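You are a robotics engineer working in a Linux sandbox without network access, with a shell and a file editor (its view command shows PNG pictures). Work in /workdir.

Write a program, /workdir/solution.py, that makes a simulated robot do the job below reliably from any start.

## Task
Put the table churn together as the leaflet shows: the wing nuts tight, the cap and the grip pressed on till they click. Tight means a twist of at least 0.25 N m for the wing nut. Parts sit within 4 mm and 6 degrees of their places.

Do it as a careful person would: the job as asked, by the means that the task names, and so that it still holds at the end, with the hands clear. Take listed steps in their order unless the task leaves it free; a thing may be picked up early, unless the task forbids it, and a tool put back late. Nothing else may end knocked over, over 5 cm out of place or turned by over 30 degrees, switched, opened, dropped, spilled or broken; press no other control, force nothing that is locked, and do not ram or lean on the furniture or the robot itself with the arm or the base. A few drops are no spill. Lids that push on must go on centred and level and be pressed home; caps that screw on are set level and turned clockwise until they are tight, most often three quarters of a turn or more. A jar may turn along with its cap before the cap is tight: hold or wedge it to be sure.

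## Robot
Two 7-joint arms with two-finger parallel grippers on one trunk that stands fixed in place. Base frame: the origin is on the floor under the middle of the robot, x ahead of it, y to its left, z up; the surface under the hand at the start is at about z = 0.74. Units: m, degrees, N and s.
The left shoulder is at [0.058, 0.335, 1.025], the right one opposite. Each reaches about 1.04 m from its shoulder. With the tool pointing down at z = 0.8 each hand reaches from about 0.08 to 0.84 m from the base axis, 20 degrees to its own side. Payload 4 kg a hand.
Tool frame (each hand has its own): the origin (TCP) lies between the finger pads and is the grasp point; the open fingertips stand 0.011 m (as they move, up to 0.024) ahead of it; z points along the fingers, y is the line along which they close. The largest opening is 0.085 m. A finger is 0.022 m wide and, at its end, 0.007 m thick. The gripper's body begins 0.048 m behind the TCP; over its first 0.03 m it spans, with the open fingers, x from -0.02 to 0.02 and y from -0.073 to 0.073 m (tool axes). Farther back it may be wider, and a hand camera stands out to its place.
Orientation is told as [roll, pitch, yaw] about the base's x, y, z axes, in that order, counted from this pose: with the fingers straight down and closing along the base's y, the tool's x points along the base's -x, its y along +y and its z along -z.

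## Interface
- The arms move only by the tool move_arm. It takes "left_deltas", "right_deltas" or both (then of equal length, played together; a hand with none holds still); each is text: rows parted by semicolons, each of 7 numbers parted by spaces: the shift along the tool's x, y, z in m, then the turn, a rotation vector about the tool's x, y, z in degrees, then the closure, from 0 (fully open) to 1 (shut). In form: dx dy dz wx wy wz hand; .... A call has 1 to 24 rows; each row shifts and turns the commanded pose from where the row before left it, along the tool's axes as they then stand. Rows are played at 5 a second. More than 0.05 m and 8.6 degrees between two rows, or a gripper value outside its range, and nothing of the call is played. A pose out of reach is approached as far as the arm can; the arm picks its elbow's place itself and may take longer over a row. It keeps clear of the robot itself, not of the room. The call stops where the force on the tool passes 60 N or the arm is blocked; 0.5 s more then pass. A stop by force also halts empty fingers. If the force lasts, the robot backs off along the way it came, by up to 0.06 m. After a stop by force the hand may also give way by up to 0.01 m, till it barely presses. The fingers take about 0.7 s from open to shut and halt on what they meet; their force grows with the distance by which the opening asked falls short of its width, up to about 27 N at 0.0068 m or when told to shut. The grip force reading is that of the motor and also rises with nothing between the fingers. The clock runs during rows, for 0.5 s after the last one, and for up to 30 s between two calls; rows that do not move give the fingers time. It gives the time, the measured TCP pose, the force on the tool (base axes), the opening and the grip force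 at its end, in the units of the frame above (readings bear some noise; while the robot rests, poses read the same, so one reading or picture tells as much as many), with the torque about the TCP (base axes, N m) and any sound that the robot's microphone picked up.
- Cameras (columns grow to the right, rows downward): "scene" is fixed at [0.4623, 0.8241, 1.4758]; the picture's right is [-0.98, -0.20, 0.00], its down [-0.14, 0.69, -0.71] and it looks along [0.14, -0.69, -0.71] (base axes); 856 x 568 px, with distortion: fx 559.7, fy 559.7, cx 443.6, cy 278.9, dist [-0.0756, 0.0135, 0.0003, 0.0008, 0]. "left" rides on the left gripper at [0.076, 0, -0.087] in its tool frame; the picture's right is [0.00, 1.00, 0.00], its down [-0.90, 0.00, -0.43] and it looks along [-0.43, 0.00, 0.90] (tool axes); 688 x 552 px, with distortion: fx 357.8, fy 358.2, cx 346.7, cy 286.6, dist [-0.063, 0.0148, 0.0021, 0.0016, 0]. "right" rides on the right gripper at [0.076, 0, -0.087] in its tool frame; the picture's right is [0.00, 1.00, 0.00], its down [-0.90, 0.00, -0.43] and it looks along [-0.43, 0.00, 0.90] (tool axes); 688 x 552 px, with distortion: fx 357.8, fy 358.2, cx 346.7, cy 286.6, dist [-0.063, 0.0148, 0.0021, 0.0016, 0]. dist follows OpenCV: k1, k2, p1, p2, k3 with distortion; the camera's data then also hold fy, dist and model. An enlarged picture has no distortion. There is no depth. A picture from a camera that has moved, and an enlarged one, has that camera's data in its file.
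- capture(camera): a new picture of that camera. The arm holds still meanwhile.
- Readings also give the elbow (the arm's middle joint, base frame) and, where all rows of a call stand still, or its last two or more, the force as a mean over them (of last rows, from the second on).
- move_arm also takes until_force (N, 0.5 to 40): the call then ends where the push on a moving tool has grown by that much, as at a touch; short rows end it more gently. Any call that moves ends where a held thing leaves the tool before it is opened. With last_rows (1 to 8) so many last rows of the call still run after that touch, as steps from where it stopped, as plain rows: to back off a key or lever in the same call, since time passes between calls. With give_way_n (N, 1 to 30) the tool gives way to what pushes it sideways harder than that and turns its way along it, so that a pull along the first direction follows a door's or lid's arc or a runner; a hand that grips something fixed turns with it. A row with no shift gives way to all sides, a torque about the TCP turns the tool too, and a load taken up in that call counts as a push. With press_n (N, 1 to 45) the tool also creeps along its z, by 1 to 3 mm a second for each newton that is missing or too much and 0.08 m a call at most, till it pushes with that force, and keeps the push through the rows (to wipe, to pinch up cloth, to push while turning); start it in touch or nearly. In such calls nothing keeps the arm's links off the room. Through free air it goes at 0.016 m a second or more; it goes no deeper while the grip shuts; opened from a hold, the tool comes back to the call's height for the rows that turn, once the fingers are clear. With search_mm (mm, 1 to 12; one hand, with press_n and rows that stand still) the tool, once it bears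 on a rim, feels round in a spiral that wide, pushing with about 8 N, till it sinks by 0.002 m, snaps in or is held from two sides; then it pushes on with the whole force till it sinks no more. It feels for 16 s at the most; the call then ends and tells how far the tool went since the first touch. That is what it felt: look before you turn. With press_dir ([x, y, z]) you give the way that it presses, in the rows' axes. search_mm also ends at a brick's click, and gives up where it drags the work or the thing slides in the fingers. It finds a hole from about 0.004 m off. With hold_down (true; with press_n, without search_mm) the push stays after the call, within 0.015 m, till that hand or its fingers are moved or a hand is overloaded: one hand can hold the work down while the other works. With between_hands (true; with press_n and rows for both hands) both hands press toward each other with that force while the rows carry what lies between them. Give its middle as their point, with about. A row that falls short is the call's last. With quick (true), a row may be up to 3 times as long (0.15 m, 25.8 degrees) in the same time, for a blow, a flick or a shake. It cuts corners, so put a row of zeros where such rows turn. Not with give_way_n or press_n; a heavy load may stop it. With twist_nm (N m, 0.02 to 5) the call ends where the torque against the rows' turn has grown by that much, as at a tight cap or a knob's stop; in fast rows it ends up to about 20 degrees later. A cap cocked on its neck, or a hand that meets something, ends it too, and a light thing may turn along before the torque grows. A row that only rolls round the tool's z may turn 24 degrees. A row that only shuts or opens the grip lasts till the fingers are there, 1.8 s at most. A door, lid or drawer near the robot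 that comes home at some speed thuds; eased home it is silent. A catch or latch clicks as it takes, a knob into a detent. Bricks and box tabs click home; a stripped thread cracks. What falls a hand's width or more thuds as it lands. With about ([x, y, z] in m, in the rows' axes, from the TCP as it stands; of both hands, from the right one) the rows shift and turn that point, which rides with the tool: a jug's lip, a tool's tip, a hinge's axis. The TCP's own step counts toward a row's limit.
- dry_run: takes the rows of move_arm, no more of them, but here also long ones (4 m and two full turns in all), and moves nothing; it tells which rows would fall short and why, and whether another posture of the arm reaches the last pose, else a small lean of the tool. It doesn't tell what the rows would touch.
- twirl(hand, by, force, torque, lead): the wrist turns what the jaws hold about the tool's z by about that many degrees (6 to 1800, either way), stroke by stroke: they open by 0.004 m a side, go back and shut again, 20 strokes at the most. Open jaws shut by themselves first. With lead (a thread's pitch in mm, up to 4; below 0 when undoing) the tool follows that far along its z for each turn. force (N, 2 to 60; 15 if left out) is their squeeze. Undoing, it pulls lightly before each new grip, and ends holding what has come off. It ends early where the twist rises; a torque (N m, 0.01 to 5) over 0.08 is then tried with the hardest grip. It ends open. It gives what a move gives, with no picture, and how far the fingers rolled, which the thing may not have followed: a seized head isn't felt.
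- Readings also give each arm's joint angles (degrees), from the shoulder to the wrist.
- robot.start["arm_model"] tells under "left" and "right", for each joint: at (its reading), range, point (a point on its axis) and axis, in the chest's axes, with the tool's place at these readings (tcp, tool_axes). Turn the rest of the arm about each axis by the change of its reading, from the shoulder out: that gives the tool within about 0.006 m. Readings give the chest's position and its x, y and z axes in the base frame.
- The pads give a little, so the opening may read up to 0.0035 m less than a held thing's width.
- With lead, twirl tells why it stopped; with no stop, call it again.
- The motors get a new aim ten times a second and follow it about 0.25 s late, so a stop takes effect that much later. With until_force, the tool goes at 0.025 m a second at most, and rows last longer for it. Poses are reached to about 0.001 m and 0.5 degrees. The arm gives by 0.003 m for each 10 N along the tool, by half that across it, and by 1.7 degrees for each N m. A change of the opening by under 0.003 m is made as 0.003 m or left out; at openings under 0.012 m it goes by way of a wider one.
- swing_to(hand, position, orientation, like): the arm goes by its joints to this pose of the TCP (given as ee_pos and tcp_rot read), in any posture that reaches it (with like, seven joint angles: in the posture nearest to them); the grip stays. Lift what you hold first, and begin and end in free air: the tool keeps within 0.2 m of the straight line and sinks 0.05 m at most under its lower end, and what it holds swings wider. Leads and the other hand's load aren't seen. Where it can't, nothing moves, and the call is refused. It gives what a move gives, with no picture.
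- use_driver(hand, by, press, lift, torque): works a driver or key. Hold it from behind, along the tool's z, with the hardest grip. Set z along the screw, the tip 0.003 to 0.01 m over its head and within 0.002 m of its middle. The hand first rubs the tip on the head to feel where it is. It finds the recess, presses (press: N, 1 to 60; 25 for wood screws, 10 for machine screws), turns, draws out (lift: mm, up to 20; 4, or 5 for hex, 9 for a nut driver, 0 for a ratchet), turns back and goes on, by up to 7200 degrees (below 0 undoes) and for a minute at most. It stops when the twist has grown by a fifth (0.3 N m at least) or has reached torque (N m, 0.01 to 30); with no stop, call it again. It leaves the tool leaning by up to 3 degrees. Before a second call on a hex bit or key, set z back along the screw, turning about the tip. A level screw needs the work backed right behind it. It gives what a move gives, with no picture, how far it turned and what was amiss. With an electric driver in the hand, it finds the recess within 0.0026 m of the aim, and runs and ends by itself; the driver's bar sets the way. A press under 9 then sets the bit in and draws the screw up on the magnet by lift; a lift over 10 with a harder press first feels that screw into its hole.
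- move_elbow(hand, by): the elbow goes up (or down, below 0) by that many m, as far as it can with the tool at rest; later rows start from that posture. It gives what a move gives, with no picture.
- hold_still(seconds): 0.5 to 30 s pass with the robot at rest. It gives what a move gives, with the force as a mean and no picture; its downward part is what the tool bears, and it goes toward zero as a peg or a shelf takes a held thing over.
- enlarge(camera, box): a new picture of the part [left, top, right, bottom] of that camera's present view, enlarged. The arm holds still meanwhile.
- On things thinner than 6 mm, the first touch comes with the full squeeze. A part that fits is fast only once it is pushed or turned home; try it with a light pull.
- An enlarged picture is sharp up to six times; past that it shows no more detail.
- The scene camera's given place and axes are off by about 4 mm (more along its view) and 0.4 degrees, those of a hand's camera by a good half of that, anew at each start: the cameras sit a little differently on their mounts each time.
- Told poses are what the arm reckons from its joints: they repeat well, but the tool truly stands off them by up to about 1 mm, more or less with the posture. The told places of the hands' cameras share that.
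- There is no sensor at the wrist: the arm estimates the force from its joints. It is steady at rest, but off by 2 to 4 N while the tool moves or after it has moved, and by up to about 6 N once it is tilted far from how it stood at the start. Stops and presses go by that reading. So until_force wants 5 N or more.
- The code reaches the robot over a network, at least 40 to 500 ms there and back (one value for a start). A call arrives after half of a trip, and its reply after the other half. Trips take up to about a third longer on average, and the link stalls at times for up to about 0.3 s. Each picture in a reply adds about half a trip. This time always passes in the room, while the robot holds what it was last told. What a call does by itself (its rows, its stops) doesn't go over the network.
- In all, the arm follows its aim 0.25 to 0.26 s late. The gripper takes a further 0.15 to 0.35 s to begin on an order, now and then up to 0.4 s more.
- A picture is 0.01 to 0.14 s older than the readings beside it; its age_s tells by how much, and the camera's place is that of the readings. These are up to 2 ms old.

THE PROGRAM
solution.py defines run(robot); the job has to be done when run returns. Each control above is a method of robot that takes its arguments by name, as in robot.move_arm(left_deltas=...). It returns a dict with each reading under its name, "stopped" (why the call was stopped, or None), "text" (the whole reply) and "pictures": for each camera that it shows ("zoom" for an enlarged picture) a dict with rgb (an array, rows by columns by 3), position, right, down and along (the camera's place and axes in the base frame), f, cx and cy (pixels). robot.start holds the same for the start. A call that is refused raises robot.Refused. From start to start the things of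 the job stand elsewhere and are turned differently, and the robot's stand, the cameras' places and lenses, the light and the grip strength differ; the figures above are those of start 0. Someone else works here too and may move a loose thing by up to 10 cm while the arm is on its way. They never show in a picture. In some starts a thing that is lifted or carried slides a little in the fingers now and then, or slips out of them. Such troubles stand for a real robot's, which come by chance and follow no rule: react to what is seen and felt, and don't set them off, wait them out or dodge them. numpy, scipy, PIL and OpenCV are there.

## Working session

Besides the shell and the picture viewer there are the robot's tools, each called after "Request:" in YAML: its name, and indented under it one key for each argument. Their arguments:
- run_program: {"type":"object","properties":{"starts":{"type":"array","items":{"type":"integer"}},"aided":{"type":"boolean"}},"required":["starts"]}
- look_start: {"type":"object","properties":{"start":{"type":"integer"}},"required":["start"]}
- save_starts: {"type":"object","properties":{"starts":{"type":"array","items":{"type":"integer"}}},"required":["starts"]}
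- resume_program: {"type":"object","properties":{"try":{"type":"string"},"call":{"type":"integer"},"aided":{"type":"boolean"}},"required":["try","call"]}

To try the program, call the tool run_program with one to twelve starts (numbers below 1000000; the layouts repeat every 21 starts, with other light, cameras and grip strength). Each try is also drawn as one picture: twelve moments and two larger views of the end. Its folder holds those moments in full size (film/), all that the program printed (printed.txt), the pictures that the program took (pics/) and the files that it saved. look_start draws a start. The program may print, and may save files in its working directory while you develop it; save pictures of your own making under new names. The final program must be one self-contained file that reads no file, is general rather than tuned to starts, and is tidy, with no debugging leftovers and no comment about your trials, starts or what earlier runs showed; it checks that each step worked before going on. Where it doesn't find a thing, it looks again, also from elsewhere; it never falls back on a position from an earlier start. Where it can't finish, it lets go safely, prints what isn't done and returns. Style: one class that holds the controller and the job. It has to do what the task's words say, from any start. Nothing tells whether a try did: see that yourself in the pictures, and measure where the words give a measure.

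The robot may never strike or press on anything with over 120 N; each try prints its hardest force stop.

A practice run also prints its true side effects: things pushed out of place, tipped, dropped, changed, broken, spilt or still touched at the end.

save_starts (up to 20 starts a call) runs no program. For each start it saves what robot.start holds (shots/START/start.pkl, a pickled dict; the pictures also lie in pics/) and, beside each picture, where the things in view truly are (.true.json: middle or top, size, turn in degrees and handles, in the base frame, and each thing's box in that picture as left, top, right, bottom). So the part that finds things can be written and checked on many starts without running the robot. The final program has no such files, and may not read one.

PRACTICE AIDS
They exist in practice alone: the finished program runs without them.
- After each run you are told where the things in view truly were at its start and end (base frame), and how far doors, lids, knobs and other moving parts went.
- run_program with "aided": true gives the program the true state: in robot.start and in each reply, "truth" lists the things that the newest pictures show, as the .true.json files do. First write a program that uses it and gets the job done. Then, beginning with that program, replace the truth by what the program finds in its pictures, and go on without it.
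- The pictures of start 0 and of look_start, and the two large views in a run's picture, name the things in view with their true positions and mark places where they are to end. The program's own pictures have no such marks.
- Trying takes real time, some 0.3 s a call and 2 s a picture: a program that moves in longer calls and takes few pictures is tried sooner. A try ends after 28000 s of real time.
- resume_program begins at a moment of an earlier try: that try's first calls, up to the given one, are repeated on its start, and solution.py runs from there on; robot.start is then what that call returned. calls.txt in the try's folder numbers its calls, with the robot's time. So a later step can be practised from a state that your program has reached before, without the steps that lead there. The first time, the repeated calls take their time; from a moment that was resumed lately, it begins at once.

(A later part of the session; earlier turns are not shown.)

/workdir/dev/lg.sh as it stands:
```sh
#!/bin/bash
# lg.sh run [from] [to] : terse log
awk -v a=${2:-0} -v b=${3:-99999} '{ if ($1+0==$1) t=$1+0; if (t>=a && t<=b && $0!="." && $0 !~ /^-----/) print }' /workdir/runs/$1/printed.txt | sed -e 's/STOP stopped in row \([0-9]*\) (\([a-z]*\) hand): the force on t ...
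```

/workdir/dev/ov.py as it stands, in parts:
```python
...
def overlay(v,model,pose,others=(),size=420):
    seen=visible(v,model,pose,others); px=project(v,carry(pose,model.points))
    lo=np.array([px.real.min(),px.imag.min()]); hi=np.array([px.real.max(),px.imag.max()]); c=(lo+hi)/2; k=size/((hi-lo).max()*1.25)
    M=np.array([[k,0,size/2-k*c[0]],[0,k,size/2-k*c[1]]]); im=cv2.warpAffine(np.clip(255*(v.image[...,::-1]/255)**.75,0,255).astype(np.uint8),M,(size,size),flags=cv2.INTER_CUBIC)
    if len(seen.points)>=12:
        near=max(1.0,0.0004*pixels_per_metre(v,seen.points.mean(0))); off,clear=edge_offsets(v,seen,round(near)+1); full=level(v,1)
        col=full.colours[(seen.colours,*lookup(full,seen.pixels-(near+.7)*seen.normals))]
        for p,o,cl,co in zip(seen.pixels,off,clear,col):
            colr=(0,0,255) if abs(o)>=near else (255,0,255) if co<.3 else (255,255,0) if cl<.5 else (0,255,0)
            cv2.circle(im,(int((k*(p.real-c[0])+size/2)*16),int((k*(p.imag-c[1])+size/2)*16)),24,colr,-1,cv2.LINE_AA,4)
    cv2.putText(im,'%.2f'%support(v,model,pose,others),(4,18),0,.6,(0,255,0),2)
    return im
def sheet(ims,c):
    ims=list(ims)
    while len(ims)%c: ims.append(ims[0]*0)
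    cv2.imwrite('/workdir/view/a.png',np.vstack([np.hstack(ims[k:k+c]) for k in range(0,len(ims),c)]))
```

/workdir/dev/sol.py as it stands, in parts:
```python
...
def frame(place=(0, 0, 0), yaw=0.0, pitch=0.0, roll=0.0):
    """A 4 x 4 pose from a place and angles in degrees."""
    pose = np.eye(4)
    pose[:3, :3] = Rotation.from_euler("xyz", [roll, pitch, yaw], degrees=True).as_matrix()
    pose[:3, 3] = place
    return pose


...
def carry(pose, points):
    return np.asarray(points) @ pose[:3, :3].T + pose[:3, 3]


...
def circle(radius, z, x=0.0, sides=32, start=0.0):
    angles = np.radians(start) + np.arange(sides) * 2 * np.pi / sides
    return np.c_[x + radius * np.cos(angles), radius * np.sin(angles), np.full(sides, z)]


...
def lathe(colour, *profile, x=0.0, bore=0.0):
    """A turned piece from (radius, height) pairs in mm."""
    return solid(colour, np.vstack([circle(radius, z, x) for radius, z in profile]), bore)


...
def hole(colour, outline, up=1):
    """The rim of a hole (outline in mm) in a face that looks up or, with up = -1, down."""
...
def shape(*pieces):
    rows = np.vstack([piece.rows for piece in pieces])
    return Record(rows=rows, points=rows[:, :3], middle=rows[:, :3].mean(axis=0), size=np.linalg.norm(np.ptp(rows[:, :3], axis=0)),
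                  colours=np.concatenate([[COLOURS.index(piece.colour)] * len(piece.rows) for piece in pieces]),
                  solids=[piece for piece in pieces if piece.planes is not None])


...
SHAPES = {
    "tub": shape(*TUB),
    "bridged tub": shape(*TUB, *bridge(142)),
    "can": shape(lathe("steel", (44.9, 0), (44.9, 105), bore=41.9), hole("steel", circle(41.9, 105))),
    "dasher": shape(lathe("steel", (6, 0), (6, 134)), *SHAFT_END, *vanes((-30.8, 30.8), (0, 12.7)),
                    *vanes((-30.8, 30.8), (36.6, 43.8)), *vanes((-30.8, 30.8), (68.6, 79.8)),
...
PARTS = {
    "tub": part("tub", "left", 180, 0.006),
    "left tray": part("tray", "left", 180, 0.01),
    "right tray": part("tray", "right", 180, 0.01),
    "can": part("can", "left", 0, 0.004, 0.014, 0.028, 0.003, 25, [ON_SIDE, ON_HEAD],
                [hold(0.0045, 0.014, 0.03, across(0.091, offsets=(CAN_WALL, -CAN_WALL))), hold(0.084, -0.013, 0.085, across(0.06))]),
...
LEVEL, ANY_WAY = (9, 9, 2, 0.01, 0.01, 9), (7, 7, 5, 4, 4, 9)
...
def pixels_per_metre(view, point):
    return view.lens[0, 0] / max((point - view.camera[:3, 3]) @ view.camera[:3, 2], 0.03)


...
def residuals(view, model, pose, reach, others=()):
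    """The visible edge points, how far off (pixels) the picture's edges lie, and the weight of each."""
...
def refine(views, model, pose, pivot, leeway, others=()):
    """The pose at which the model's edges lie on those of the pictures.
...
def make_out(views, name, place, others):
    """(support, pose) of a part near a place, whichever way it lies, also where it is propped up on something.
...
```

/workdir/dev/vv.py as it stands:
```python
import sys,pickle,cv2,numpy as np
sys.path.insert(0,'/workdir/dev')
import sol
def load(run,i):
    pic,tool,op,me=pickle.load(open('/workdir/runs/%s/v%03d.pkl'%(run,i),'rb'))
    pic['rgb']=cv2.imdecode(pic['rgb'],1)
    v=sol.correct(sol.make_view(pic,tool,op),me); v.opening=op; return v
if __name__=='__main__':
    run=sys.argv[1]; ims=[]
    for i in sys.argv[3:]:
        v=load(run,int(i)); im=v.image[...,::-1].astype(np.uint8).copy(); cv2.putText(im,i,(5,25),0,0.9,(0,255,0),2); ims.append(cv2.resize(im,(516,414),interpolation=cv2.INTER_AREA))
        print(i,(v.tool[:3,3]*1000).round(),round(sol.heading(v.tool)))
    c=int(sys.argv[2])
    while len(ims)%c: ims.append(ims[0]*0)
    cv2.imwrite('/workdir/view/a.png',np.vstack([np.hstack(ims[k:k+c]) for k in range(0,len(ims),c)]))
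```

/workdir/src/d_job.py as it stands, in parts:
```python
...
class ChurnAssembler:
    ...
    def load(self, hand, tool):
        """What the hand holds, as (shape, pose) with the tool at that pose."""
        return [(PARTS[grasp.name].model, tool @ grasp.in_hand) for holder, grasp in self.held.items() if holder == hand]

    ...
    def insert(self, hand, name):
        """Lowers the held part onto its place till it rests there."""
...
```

```bash
cd /workdir && grep -vE "fit#|search v|options|lower from|shut |STOP stopped in row" runs/026_start5/printed.txt | sed -e 's/  */ /g' -e 's/\[ /[/g' | cut -c1-170 | sed -n 151,200p; W=190 dev/lg.sh 026_start5 187 262
```

```text
1793.0 LIFT cap [639. -265.4 743.4] y2.2 l0.0 hold 0 tool [639. -265.4 771. ] y-12.8 l0.0 wind 20 pitch 0 slant -0 open 40 cost 0.02 land 0.00
1815.0 DROP cap [651.6 -257.3 950. ] y-2.7 l35.2
1815.0 HEARD thud
1830.4 STUDY#80 v[158, 159, 160] cap 0.70 1s [635.5 -294.2 761. ] y-0.9 l179.0 mid [635.6 -294.3 751.7]
1830.4 TRUE shaft cap [0.636, -0.295, 0.752] 1.0 180
1830.4 LIFT cap [635.5 -294.2 761. ] y-0.9 l179.0 hold 0 tool [639. -288.7 770.1] y-120.9 l20.6 wind 125 pitch -21 slant 160 open 40 cost 2.98 land 2.46
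1891.5 STUDY#82 v[163, 164, 165] cap 0.48 1s [632.4 -231.6 756.1] y-79.3 l89.6 mid [634.1 -240.7 756.1]
1891.5 TRUE shaft cap [0.634, -0.238, 0.755] 11.0 90
1891.5 LIFT cap [632.4 -231.6 756.1] y-79.3 l89.6 hold 0 tool [636.7 -254.4 768.2] y-79.3 l49.6 wind 87 pitch 50 slant -40 open 40 cost 0.81 land 0.20
1945.8 STUDY#84 v[168, 169, 170] cap 0.71 1s [639.4 -266.2 761. ] y-2.5 l177.5 mid [639.6 -266.5 751.8]
1945.8 TRUE shaft cap [0.64, -0.267, 0.752] 83.0 180
1945.8 LIFT cap [639.4 -266.2 761. ] y-2.5 l177.5 hold 0 tool [640.1 -256.7 770.1] y-92.5 l31.8 wind 100 pitch -32 slant 150 open 40 cost 2.71 land 2.27
2009.3 SWING right [78.5 54.4 74.6 124.4 26.3 -9.5 -86.2] [-38.9 18.9 -29.1 76.3 9.1 87.1 152.7]
2021.7 STUDY#86 v[173, 174, 175] cap 0.76 1s [639.7 -259.6 755.4] y-23.6 l89.5 mid [648.2 -263.3 755.5]
2021.7 TRUE shaft cap [0.648, -0.263, 0.755] 66.0 90
2021.7 LIFT cap [639.7 -259.6 755.4] y-23.6 l89.5 hold 0 tool [650.8 -264.4 773.9] y156.6 l9.5 wind 210 pitch -9 slant 80 open 40 cost 0.86 land 0.54
2069.6 SWING right [-34.9 38.1 -43.5 126.8 -1.3 -33. 30.2] [-40.5 19.3 -31.6 76. 9.9 87.4 151.8]
2083.7 STUDY#88 v[178, 179, 180] cap 0.88 1s [678.9 -260.5 744.2] y-3.4 l0.0 mid [678.9 -260.5 753.5]
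2083.7 TRUE shaft cap [0.68, -0.261, 0.752] -177.0 0
2083.7 LIFT cap [678.9 -260.5 744.2] y-3.4 l0.0 hold 0 tool [678.9 -260.5 771.9] y-18.4 l0.0 wind 25 pitch -0 slant 0 open 40 cost 0.02 land 0.00
2105.8 RECOVERED cap
2123.6 TRUE churn tub [0.543, -0.01, 0.825] 45.0 0 [0.74, 0.91]
2123.6 TRUE shaft cap [0.656, -0.265, 0.752] 178.0 0 [0.744, 0.761]
2123.6 === loose_only grip real 2049 cpu 558
2134.8 STUDY#90 v[183, 184, 185] grip 0.64 2s [614.4 -343.1 756.9] y76.8 l90.4 mid [620.3 -318.1 756.7]
2134.8 TRUE wooden grip [0.621, -0.321, 0.757] 167.0 90
2134.8 LIFT grip [614.4 -343.1 756.9] y76.8 l90.4 hold 1 tool [619.8 -320.8 774.7] y-13.1 l0.6 wind 15 pitch 1 slant -100 open 62 cost 2.40 land 2.00
2197.6 STUDY#92 v[188, 189, 190] grip 0.61 2s [654.7 -308.6 757. ] y-120.0 l90.5 mid [641.9 -330.9 756.7]
2197.6 TRUE wooden grip [0.644, -0.329, 0.757] -30.0 90
2197.6 LIFT grip [654.7 -308.6 757. ] y-120.0 l90.5 hold 0 tool [638.1 -337.6 771.2] y60.3 l20.5 wind 299 pitch -20 slant 70 open 43 cost 1.10 land 0.23
2259.7 STUDY#94 v[193, 194, 195] grip 0.61 2s [638.5 -330.2 743.9] y0.9 l0.0 mid [638.5 -330.2 769.5]
2259.7 TRUE wooden grip [0.639, -0.33, 0.767] 102.0 0
2259.7 LIFT grip [638.5 -330.2 743.9] y0.9 l0.0 hold 0 tool [638.5 -330.2 787.4] y-14.1 l0.0 wind 15 pitch -0 slant 0 open 43 cost 0.01 land 0.00
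2287.0 DROP grip [641.7 -309.6 964.7] y-21.4 l36.3
2287.0 HEARD thud
2302.8 STUDY#96 v[198, 199, 200] grip 0.62 3s [635. -334.9 756.8] y-137.9 l90.3 mid [616. -352.1 756.7]
2302.8 TRUE wooden grip [0.619, -0.351, 0.757] 133.0 90
2302.8 LIFT grip [635. -334.9 756.8] y-137.9 l90.3 hold 1 tool [620.3 -353. 775. ] y-47.8 l4.6 wind 46 pitch -5 slant -81 open 54 cost 2.70 land 2.00
2354.1 STUDY#98 v[203, 204, 205] grip 0.59 2s [658. -312.6 756.6] y-139.9 l90.6 mid [638.3 -329. 756.3]
2354.1 TRUE wooden grip [0.641, -0.328, 0.757] 130.0 90
2354.1 LIFT grip [658. -312.6 756.6] y-139.9 l90.6 hold 0 tool [632.3 -334. 770.8] y39.8 l20.6 wind 320 pitch -21 slant 70 open 34 cost 1.28 land 0.23
2419.2 STUDY#100 v[208, 209, 210] grip 0.61 2s [639.5 -329.9 744.1] y5.0 l0.0 mid [639.5 -329.9 769.7]
2419.2 TRUE wooden grip [0.64, -0.33, 0.767] -75.0 0
2419.2 LIFT grip [639.5 -329.9 744.1] y5.0 l0.0 hold 0 tool [639.5 -329.9 787.5] y-10.0 l0.0 wind 11 pitch 0 slant 0 open 43 cost 0.01 land 0.00
2442.8 RECOVERED grip
2460.4 TRUE churn tub [0.543, -0.01, 0.825] 45.0 0 [0.74, 0.91]
2460.4 TRUE wooden grip [0.642, -0.329, 0.767] -72.0 0 [0.744, 0.79]
2460.4 === park right real 2349 cpu 587
--------------------------------------------------------------------------------------------------------------------------------------------------------------------------
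 187.4 STUDY#20 v[22, 23, 24] can 0.69 10s [594.1 324.3 788.9] y-132.5 l89.7 mid [556.2 283. 789.2]
 187.4 TRUE cream can [0.558, 0.286, 0.788] 138.0 90
 187.4 search v21 tray 0.0s 0.92 [593.3 320.4 740.3] y96.6 l0.0
 187.4 search v21 dasher 1.5s 0.55 [627.6 246.9 743.4] y2.5 l0.0 | 0.34 [628.4 247.5 742.8] y90.8 l0.0
 187.4 search v21 dasher 4.1s 0.13 [506.7 251.6 773.7] y46.1 l90.5 | 0.12 [504.8 294.3 771.8] y-43.8 l89.8
 187.4 search v21 lid 0.0s 0.40 [500.3 355.6 743.5] y0.6 l0.0
 187.4 search v21 lid 0.0s 0.16 [506.3 355.5 770. ] y0.9 l179.8
 187.4 search v21 lid 0.1s 0.91 [498.5 356.2 742.9] y0.1 l0.0 | 0.49 [498.8 354.9 743.3] y-0.5 l0.0
 187.4 options 0 best 99.00 took None cpu 42
 187.4 options 28 best 0.67 took 0.67 cpu 42
 187.4 LIFT can [594.1 324.3 788.9] y-132.5 l89.7 hold 0 tool [495.5 281. 795.1] y-132.5 l49.7 wind 234 pitch 50 slant -40 open 30 cost 0.67 land 0.13
 213.0 fit#21 v25 can 0.62 [594. 323.5 788.3] y-132.7 l89.7 moved [-0.2 -0.7 -0.5] [0. -0. -0.1]
 218.5 lower from [-37.9 -41.5 47.5] to [-0.1 -0. -0.4] tcp [495.2 280.5 794.1] y-132.8 l49.9 F [0.3 -0.2 -2.5] Mz -0.04 o 29.5 J [74, 60, 51, 125, 48, 9, -137]
 219.9 shut tcp [495.3 280.2 794. ] y-132.9 l50.0 F [0.6 -1.3 -2.5] Mz 0.00 o 7.2 J [74, 60, 51, 125, 48, 9, -137]
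Trouble: the fingers missed the can
 233.1 search v26 can 0.1s 0.17 [560.5 282.8 743.4] y-1.2 l0.0 | 0.17 [546.6 276.2 742.8] y0.5 l0.0
 233.1 search v26 can 0.1s 0.89 [607.4 302.8 786.4] y-159.0 l89.5 | 0.87 [607.2 302.8 787.3] y-158.9 l89.7
 241.4 STUDY#22 v[27, 28, 29] can 0.65 10s [606.8 303. 788.6] y-158.8 l89.4 mid [554.6 282.7 789.2]
 241.4 TRUE cream can [0.558, 0.284, 0.789] 111.0 90
 241.4 search v26 tray 0.0s 0.92 [593.5 320.2 740.3] y96.6 l0.0
 241.4 search v26 dasher 0.3s 0.47 [628.8 246.5 742.9] y2.2 l0.0 | 0.45 [628.2 247.1 743.5] y3.2 l0.0
 241.4 search v26 dasher 0.7s 0.16 [687.3 272.1 773.1] y-165.0 l90.5 | 0.14 [701. 247.5 772.9] y-176.1 l90.2
 241.4 search v26 lid 0.1s 0.82 [499.3 355.8 743.6] y-0.3 l0.0 | 0.13 [500. 350.7 743.1] y0.4 l0.0
 241.4 options 0 best 99.00 took None cpu 54
 241.4 options 25 best 0.40 took 0.40 cpu 54
 241.4 LIFT can [606.8 303. 788.6] y-158.8 l89.4 hold 1 tool [547.2 279.8 813.2] y21.2 l9.4 wind 28 pitch -9 slant 80 open 85 cost 0.40 land 0.27
```

```bash
cd /workdir && cat > dev/st.py <<'E'
# st.py [-r] run:id ... : overlays of saved studies (with -r: made out again)
import sys,time; sys.path.insert(0,'/workdir/dev')
from ov import *
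np.set_printoptions(precision=1,suppress=True)
def get(item):
    run,i=item.split(':'); ids,name,place,others,share,pose=pickle.load(open('/workdir/runs/%s/m%03d.pkl'%(run,int(i)),'rb'))
    return [load(run,k) for k in ids],name,place,[(SHAPES[n],p) for n,p in others],share,pose
if __name__=='__main__':
    args=sys.argv[1:]; again='-r' in args; ims=[]
    for item in [a for a in args if ':' in a]:
        views,name,place,others,share,pose=get(item); model=PARTS[name].model
        print(item,name,'%.2f'%share,carry(pose,model.middle)*1000,pose[:3,2].round(2),end=' ')
        if again:
            t=time.time(); share,pose=make_out(views,name,place,others); print('-> %.2f'%share,carry(pose,model.middle)*1000,pose[:3,2].round(2),'%.0fs'%(time.time()-t),end='')
        print()
        row=[overlay(v,model,pose,others,size=260) for v in views]; ims+=row+[row[0]*0]*(3-len(row))
    sheet(ims,6)
E
python3 dev/st.py 026_start5:{20,26,42,44,82,86,80,90}
```

```text
026_start5:20 can 0.69 [556.2 283.  789.2] [-0.7 -0.7  0. ] 
026_start5:26 can 0.63 [558.4 285.8 789.9] [0.9 0.4 0. ] 
026_start5:42 dasher 0.47 [585.3 314.7 773.7] [ 0.1  1.  -0. ] 
026_start5:44 dasher 0.79 [541.6 252.3 810.1] [ 0. -0.  1.] 
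026_start5:82 cap 0.48 [ 634.1 -240.7  756.1] [ 0.2 -1.   0. ] 
026_start5:86 cap 0.76 [ 648.2 -263.3  755.5] [ 0.9 -0.4  0. ] 
026_start5:80 cap 0.70 [ 635.6 -294.3  751.7] [ 0. -0. -1.] 
026_start5:90 grip 0.64 [ 620.3 -318.1  756.7] [ 0.2  1.  -0. ] 
```

View /workdir/view/a.png

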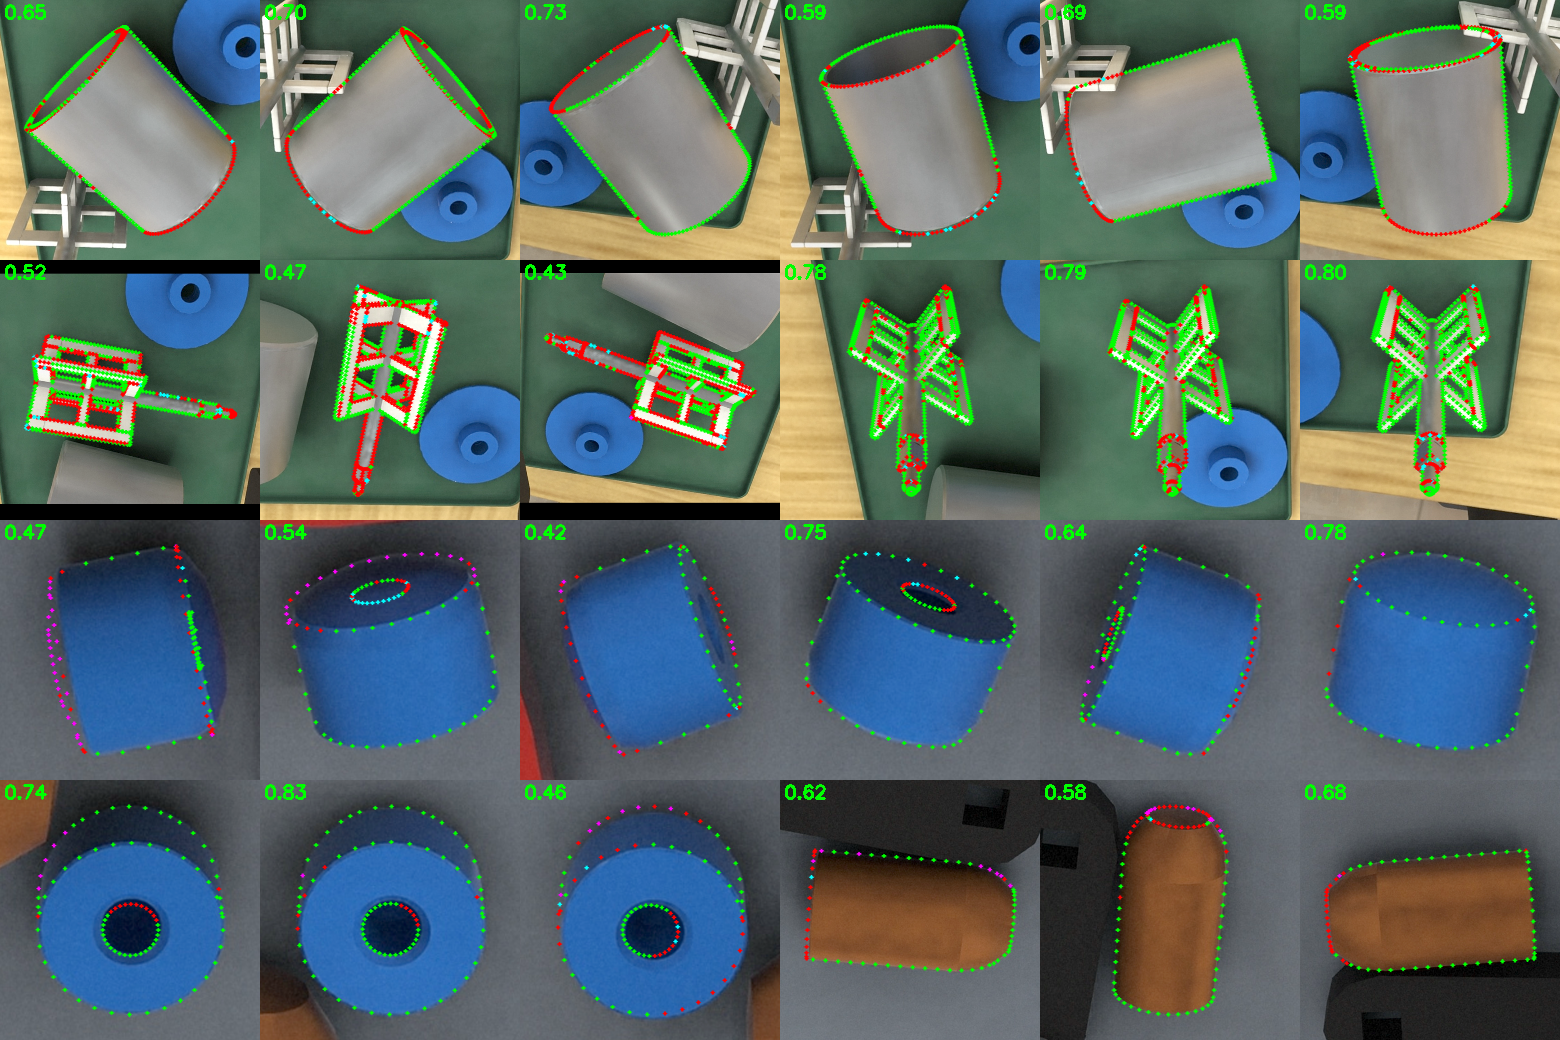

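```bash
cd /workdir && cat > dev/t10.py <<'E'
import sys; sys.path.insert(0,'/workdir/dev')
from st import *
ims=[]
for item,k in (('026_start5:26',1),('026_start5:42',0),('026_start5:42',1),('026_start5:32',0),('026_start5:42',2),('026_start5:86',1)):
    views,name,place,others,share,pose=get(item); ims.append(overlay(views[k],PARTS[name].model,pose,others,size=520))
sheet(ims,3)
E
sed -i 's/,24,colr,-1/,int(24*min(1,size\/420 if size<420 else 0.6)+4),colr,-1/' dev/ov.py; python3 dev/t10.py
```

```text
(no output)
```

View /workdir/view/a.png

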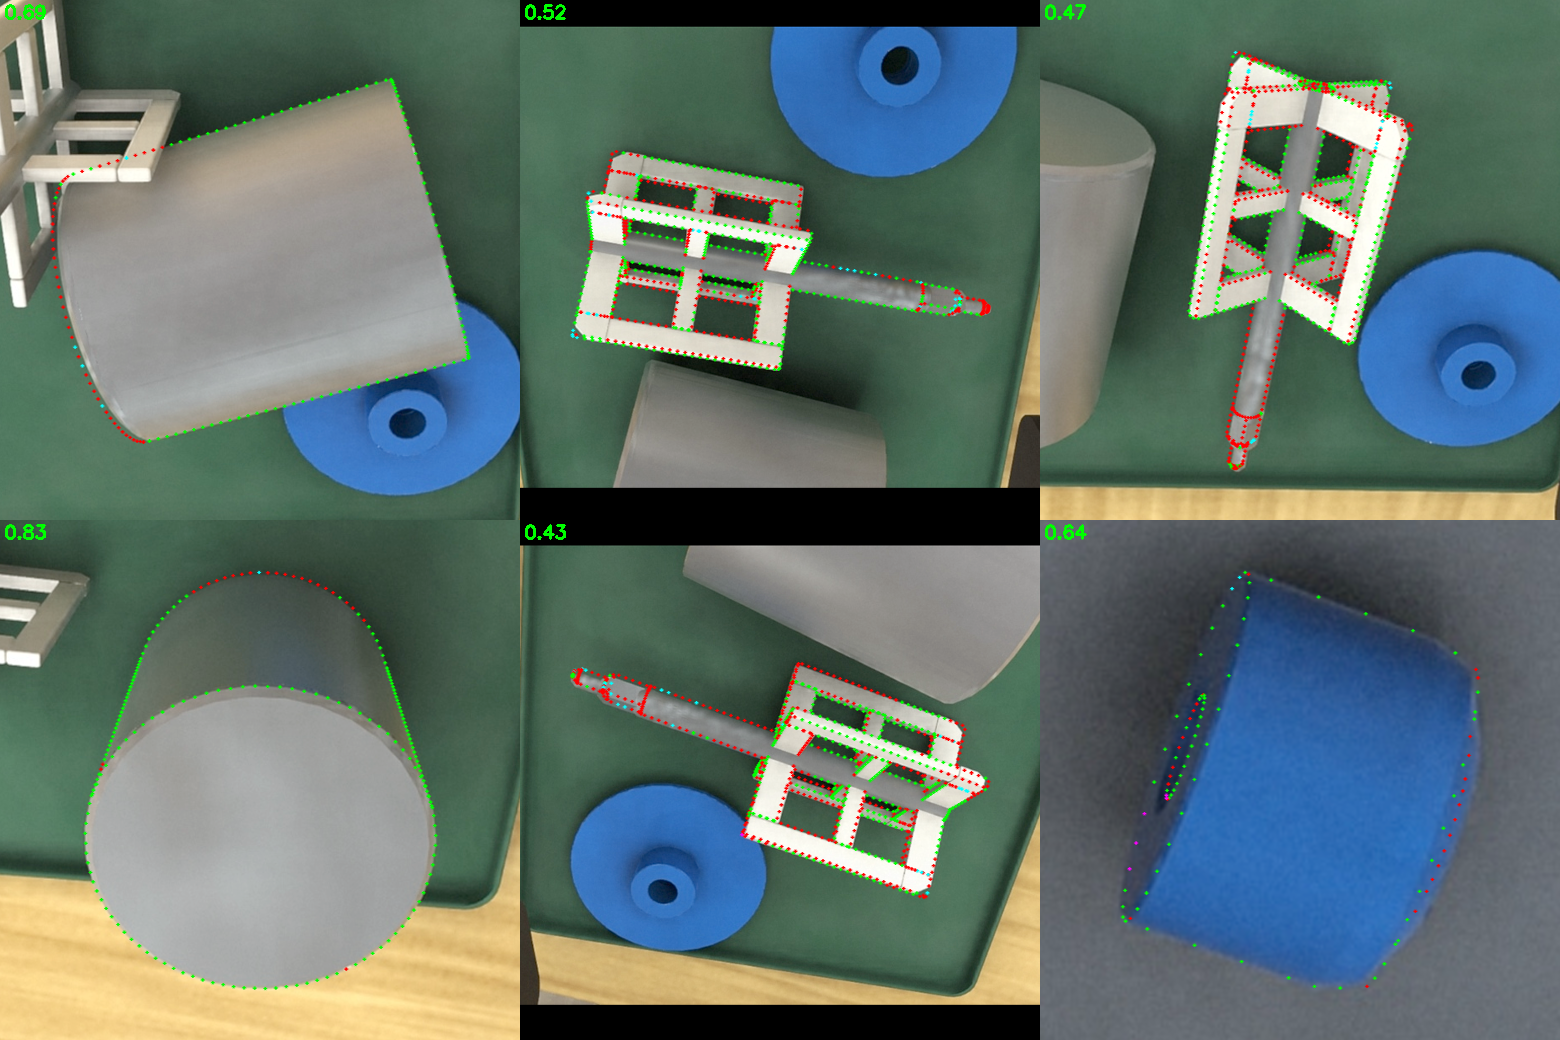

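```bash
cd /workdir && cat > dev/t11.py <<'E'
import sys; sys.path.insert(0,'/workdir/dev')
from st import *
def cost(model,data):
    tot=[]
    for views,pose in data:
        p=refine(views,model,pose,frame(carry(pose,model.middle)),ANY_WAY)
        for v in views:
            q=refine([v],model,p,frame(carry(p,model.middle)),(.5,.5,.2,.3,.3,.3))
            seen,off,w=residuals(v,model,q,0.0012); k=pixels_per_metre(v,seen.points.mean(0))/1000
            tot.append((w*np.exp(-(off/max(0.3*k,.6))**2)).sum()/(seen.weights/8).sum())
    return np.mean(tot)
def opt(make,x,items,flip=()):
    data=[]
    for it in items:
        views,name,place,others,share,pose=get('026_start5:%d'%it)
        if it in flip: pose=pose@frame((0,0,2*PARTS[name].model.middle[2]),pitch=180)
        data.append((views,pose))
    x=np.array(x,float); best=cost(make(x),data); print(x,best)
    for step in (0.6,0.3):
        for k in range(len(x)):
            for s in (step,-step):
                moved=False
                while True:
                    y=x.copy(); y[k]+=s; c=cost(make(y),data)
                    if c>best+0.001: x,best,moved=y,c,True
                    else: break
                if moved: break
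        print(x,best,flush=True)
w=sys.argv[1]
if w=='can': opt(lambda x: shape(lathe("steel",(x[0],0),(x[1],x[2]),(x[1],x[3]),bore=x[4]),hole("steel",circle(x[4],x[3]))),[43,44.9,2,105,41.9],(20,22,32,36))
if w=='cap': opt(lambda x: shape(lathe("blue",(11,0),(11,x[0]),(x[1],x[2]),(x[3],x[4])),hole("blue",circle(x[5],0),-1)),[12,10.2,14.7,5,16.8,4.5],(80,82,84,86,88),(82,))
if w=='grip': opt(lambda x: shape(lathe("brown",(12.5,0),(12.5,x[0]),(x[1],x[2]),(x[3],x[4]),(x[5],x[6])),hole("brown",circle(x[7],0),-1)),[34.5,11.8,39.5,10.2,43,7.5,46,4.4],(90,92,94,96,98))
E
(python3 dev/t11.py can > /tmp/can.txt &  python3 dev/t11.py cap; python3 dev/t11.py grip; wait; cat /tmp/can.txt)
```

```text
[12.  10.2 14.7  5.  16.8  4.5] 0.5854343947820245
[12.  10.2 14.7  5.6 16.8  4.5] 0.5952006028177341
[12.3 10.2 14.7  5.6 16.8  4.5] 0.6009192918337486
[34.5 11.8 39.5 10.2 43.   7.5 46.   4.4] 0.5497196278183192
[33.3 11.8 39.5  9.6 43.   7.5 46.6  5.6] 0.6180681784043709
[33.3 11.8 39.5  9.6 43.   7.5 46.6  5.6] 0.6180681784043709
[ 43.   44.9   2.  105.   41.9] 0.612465570054349
[ 43.   44.9   2.  104.4  42.5] 0.6631542972510203
[ 43.   44.9   2.  104.4  42.8] 0.6642238422989013
```

```bash
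cd /workdir && ls runs/026_start5 | grep -vE '^(f|v|m)[0-9]+' ; grep -l SLIP runs/02[23]*/printed.txt | head -20; grep -h SLIP runs/02[0-3]*/printed.txt | cut -c1-130
```

```text
calls.txt
film
film.png
pics
printed.txt
solution.py
runs/023_start10/printed.txt
runs/023_start12/printed.txt
runs/023_start14/printed.txt
runs/023_start15/printed.txt
runs/023_start16/printed.txt
runs/023_start4/printed.txt
 585.0   SLIP crank since shut 1.3 tcp [ 464.8 -379.4  874.7] y-127.5 l0.2 F [ 1.  -0.2  2.1] Mz -0.03 o 0.0 J [-36, 32, -42, 107,
 150.4   SLIP can since shut 3.1 tcp [ 651.7  205.9 1024. ] y49.1 l0.1 F [0.2 1.6 1. ] Mz 0.19 o 0.0 J [3, 45, -23, 45, 16, 91, 11
 457.2   SLIP second nut since shut 1.7 tcp [ 635.6 -447.3  932.7] y173.0 l0.3 F [-2.2 -0.8 -1.1] Mz 0.00 o 0.0 J [-3, 43, 17, 64,
 697.2   SLIP crank since shut 2.1 tcp [ 441.2 -226.9  929.4] y-86.5 l0.3 F [ 1.1  1.4 -0.5] Mz -0.16 o 0.0 J [-20, 27, -49, 105, 
 728.9   SLIP crank since shut 2.0 tcp [ 439.1 -146.5  920.7] y83.4 l0.1 F [-0.3  1.6 -1.3] Mz -0.08 o 0.0 J [21, 23, -5, 102, 2, 
 653.6   SLIP crank since shut 1.9 tcp [ 453.4 -217.6  961.3] y-87.7 l0.4 F [-0.6 -1.9 -0.9] Mz 0.04 o 0.0 J [-17, 25, -46, 99, 19
 589.5   SLIP crank since shut 1.6 tcp [ 432.7 -226.6  914.4] y-101.7 l0.3 F [-0.9  1.3  1.7] Mz -0.21 o 0.0 J [-22, 29, -52, 107,
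 202.0   SLIP bridge since shut 1.8 tcp [ 596.2 -307.7  951.5] y-16.8 l0.2 F [0.  1.3 2.3] Mz -0.24 o 0.0 J [0, 35, -3, 75, 1, 69,
 220.1   SLIP bridge since shut 1.8 tcp [ 585.3 -302.7  960.5] y-13.8 l0.3 F [-0.2  0.5  1.9] Mz -0.13 o 6.8 J [0, 33, -5, 76, 2, 
```

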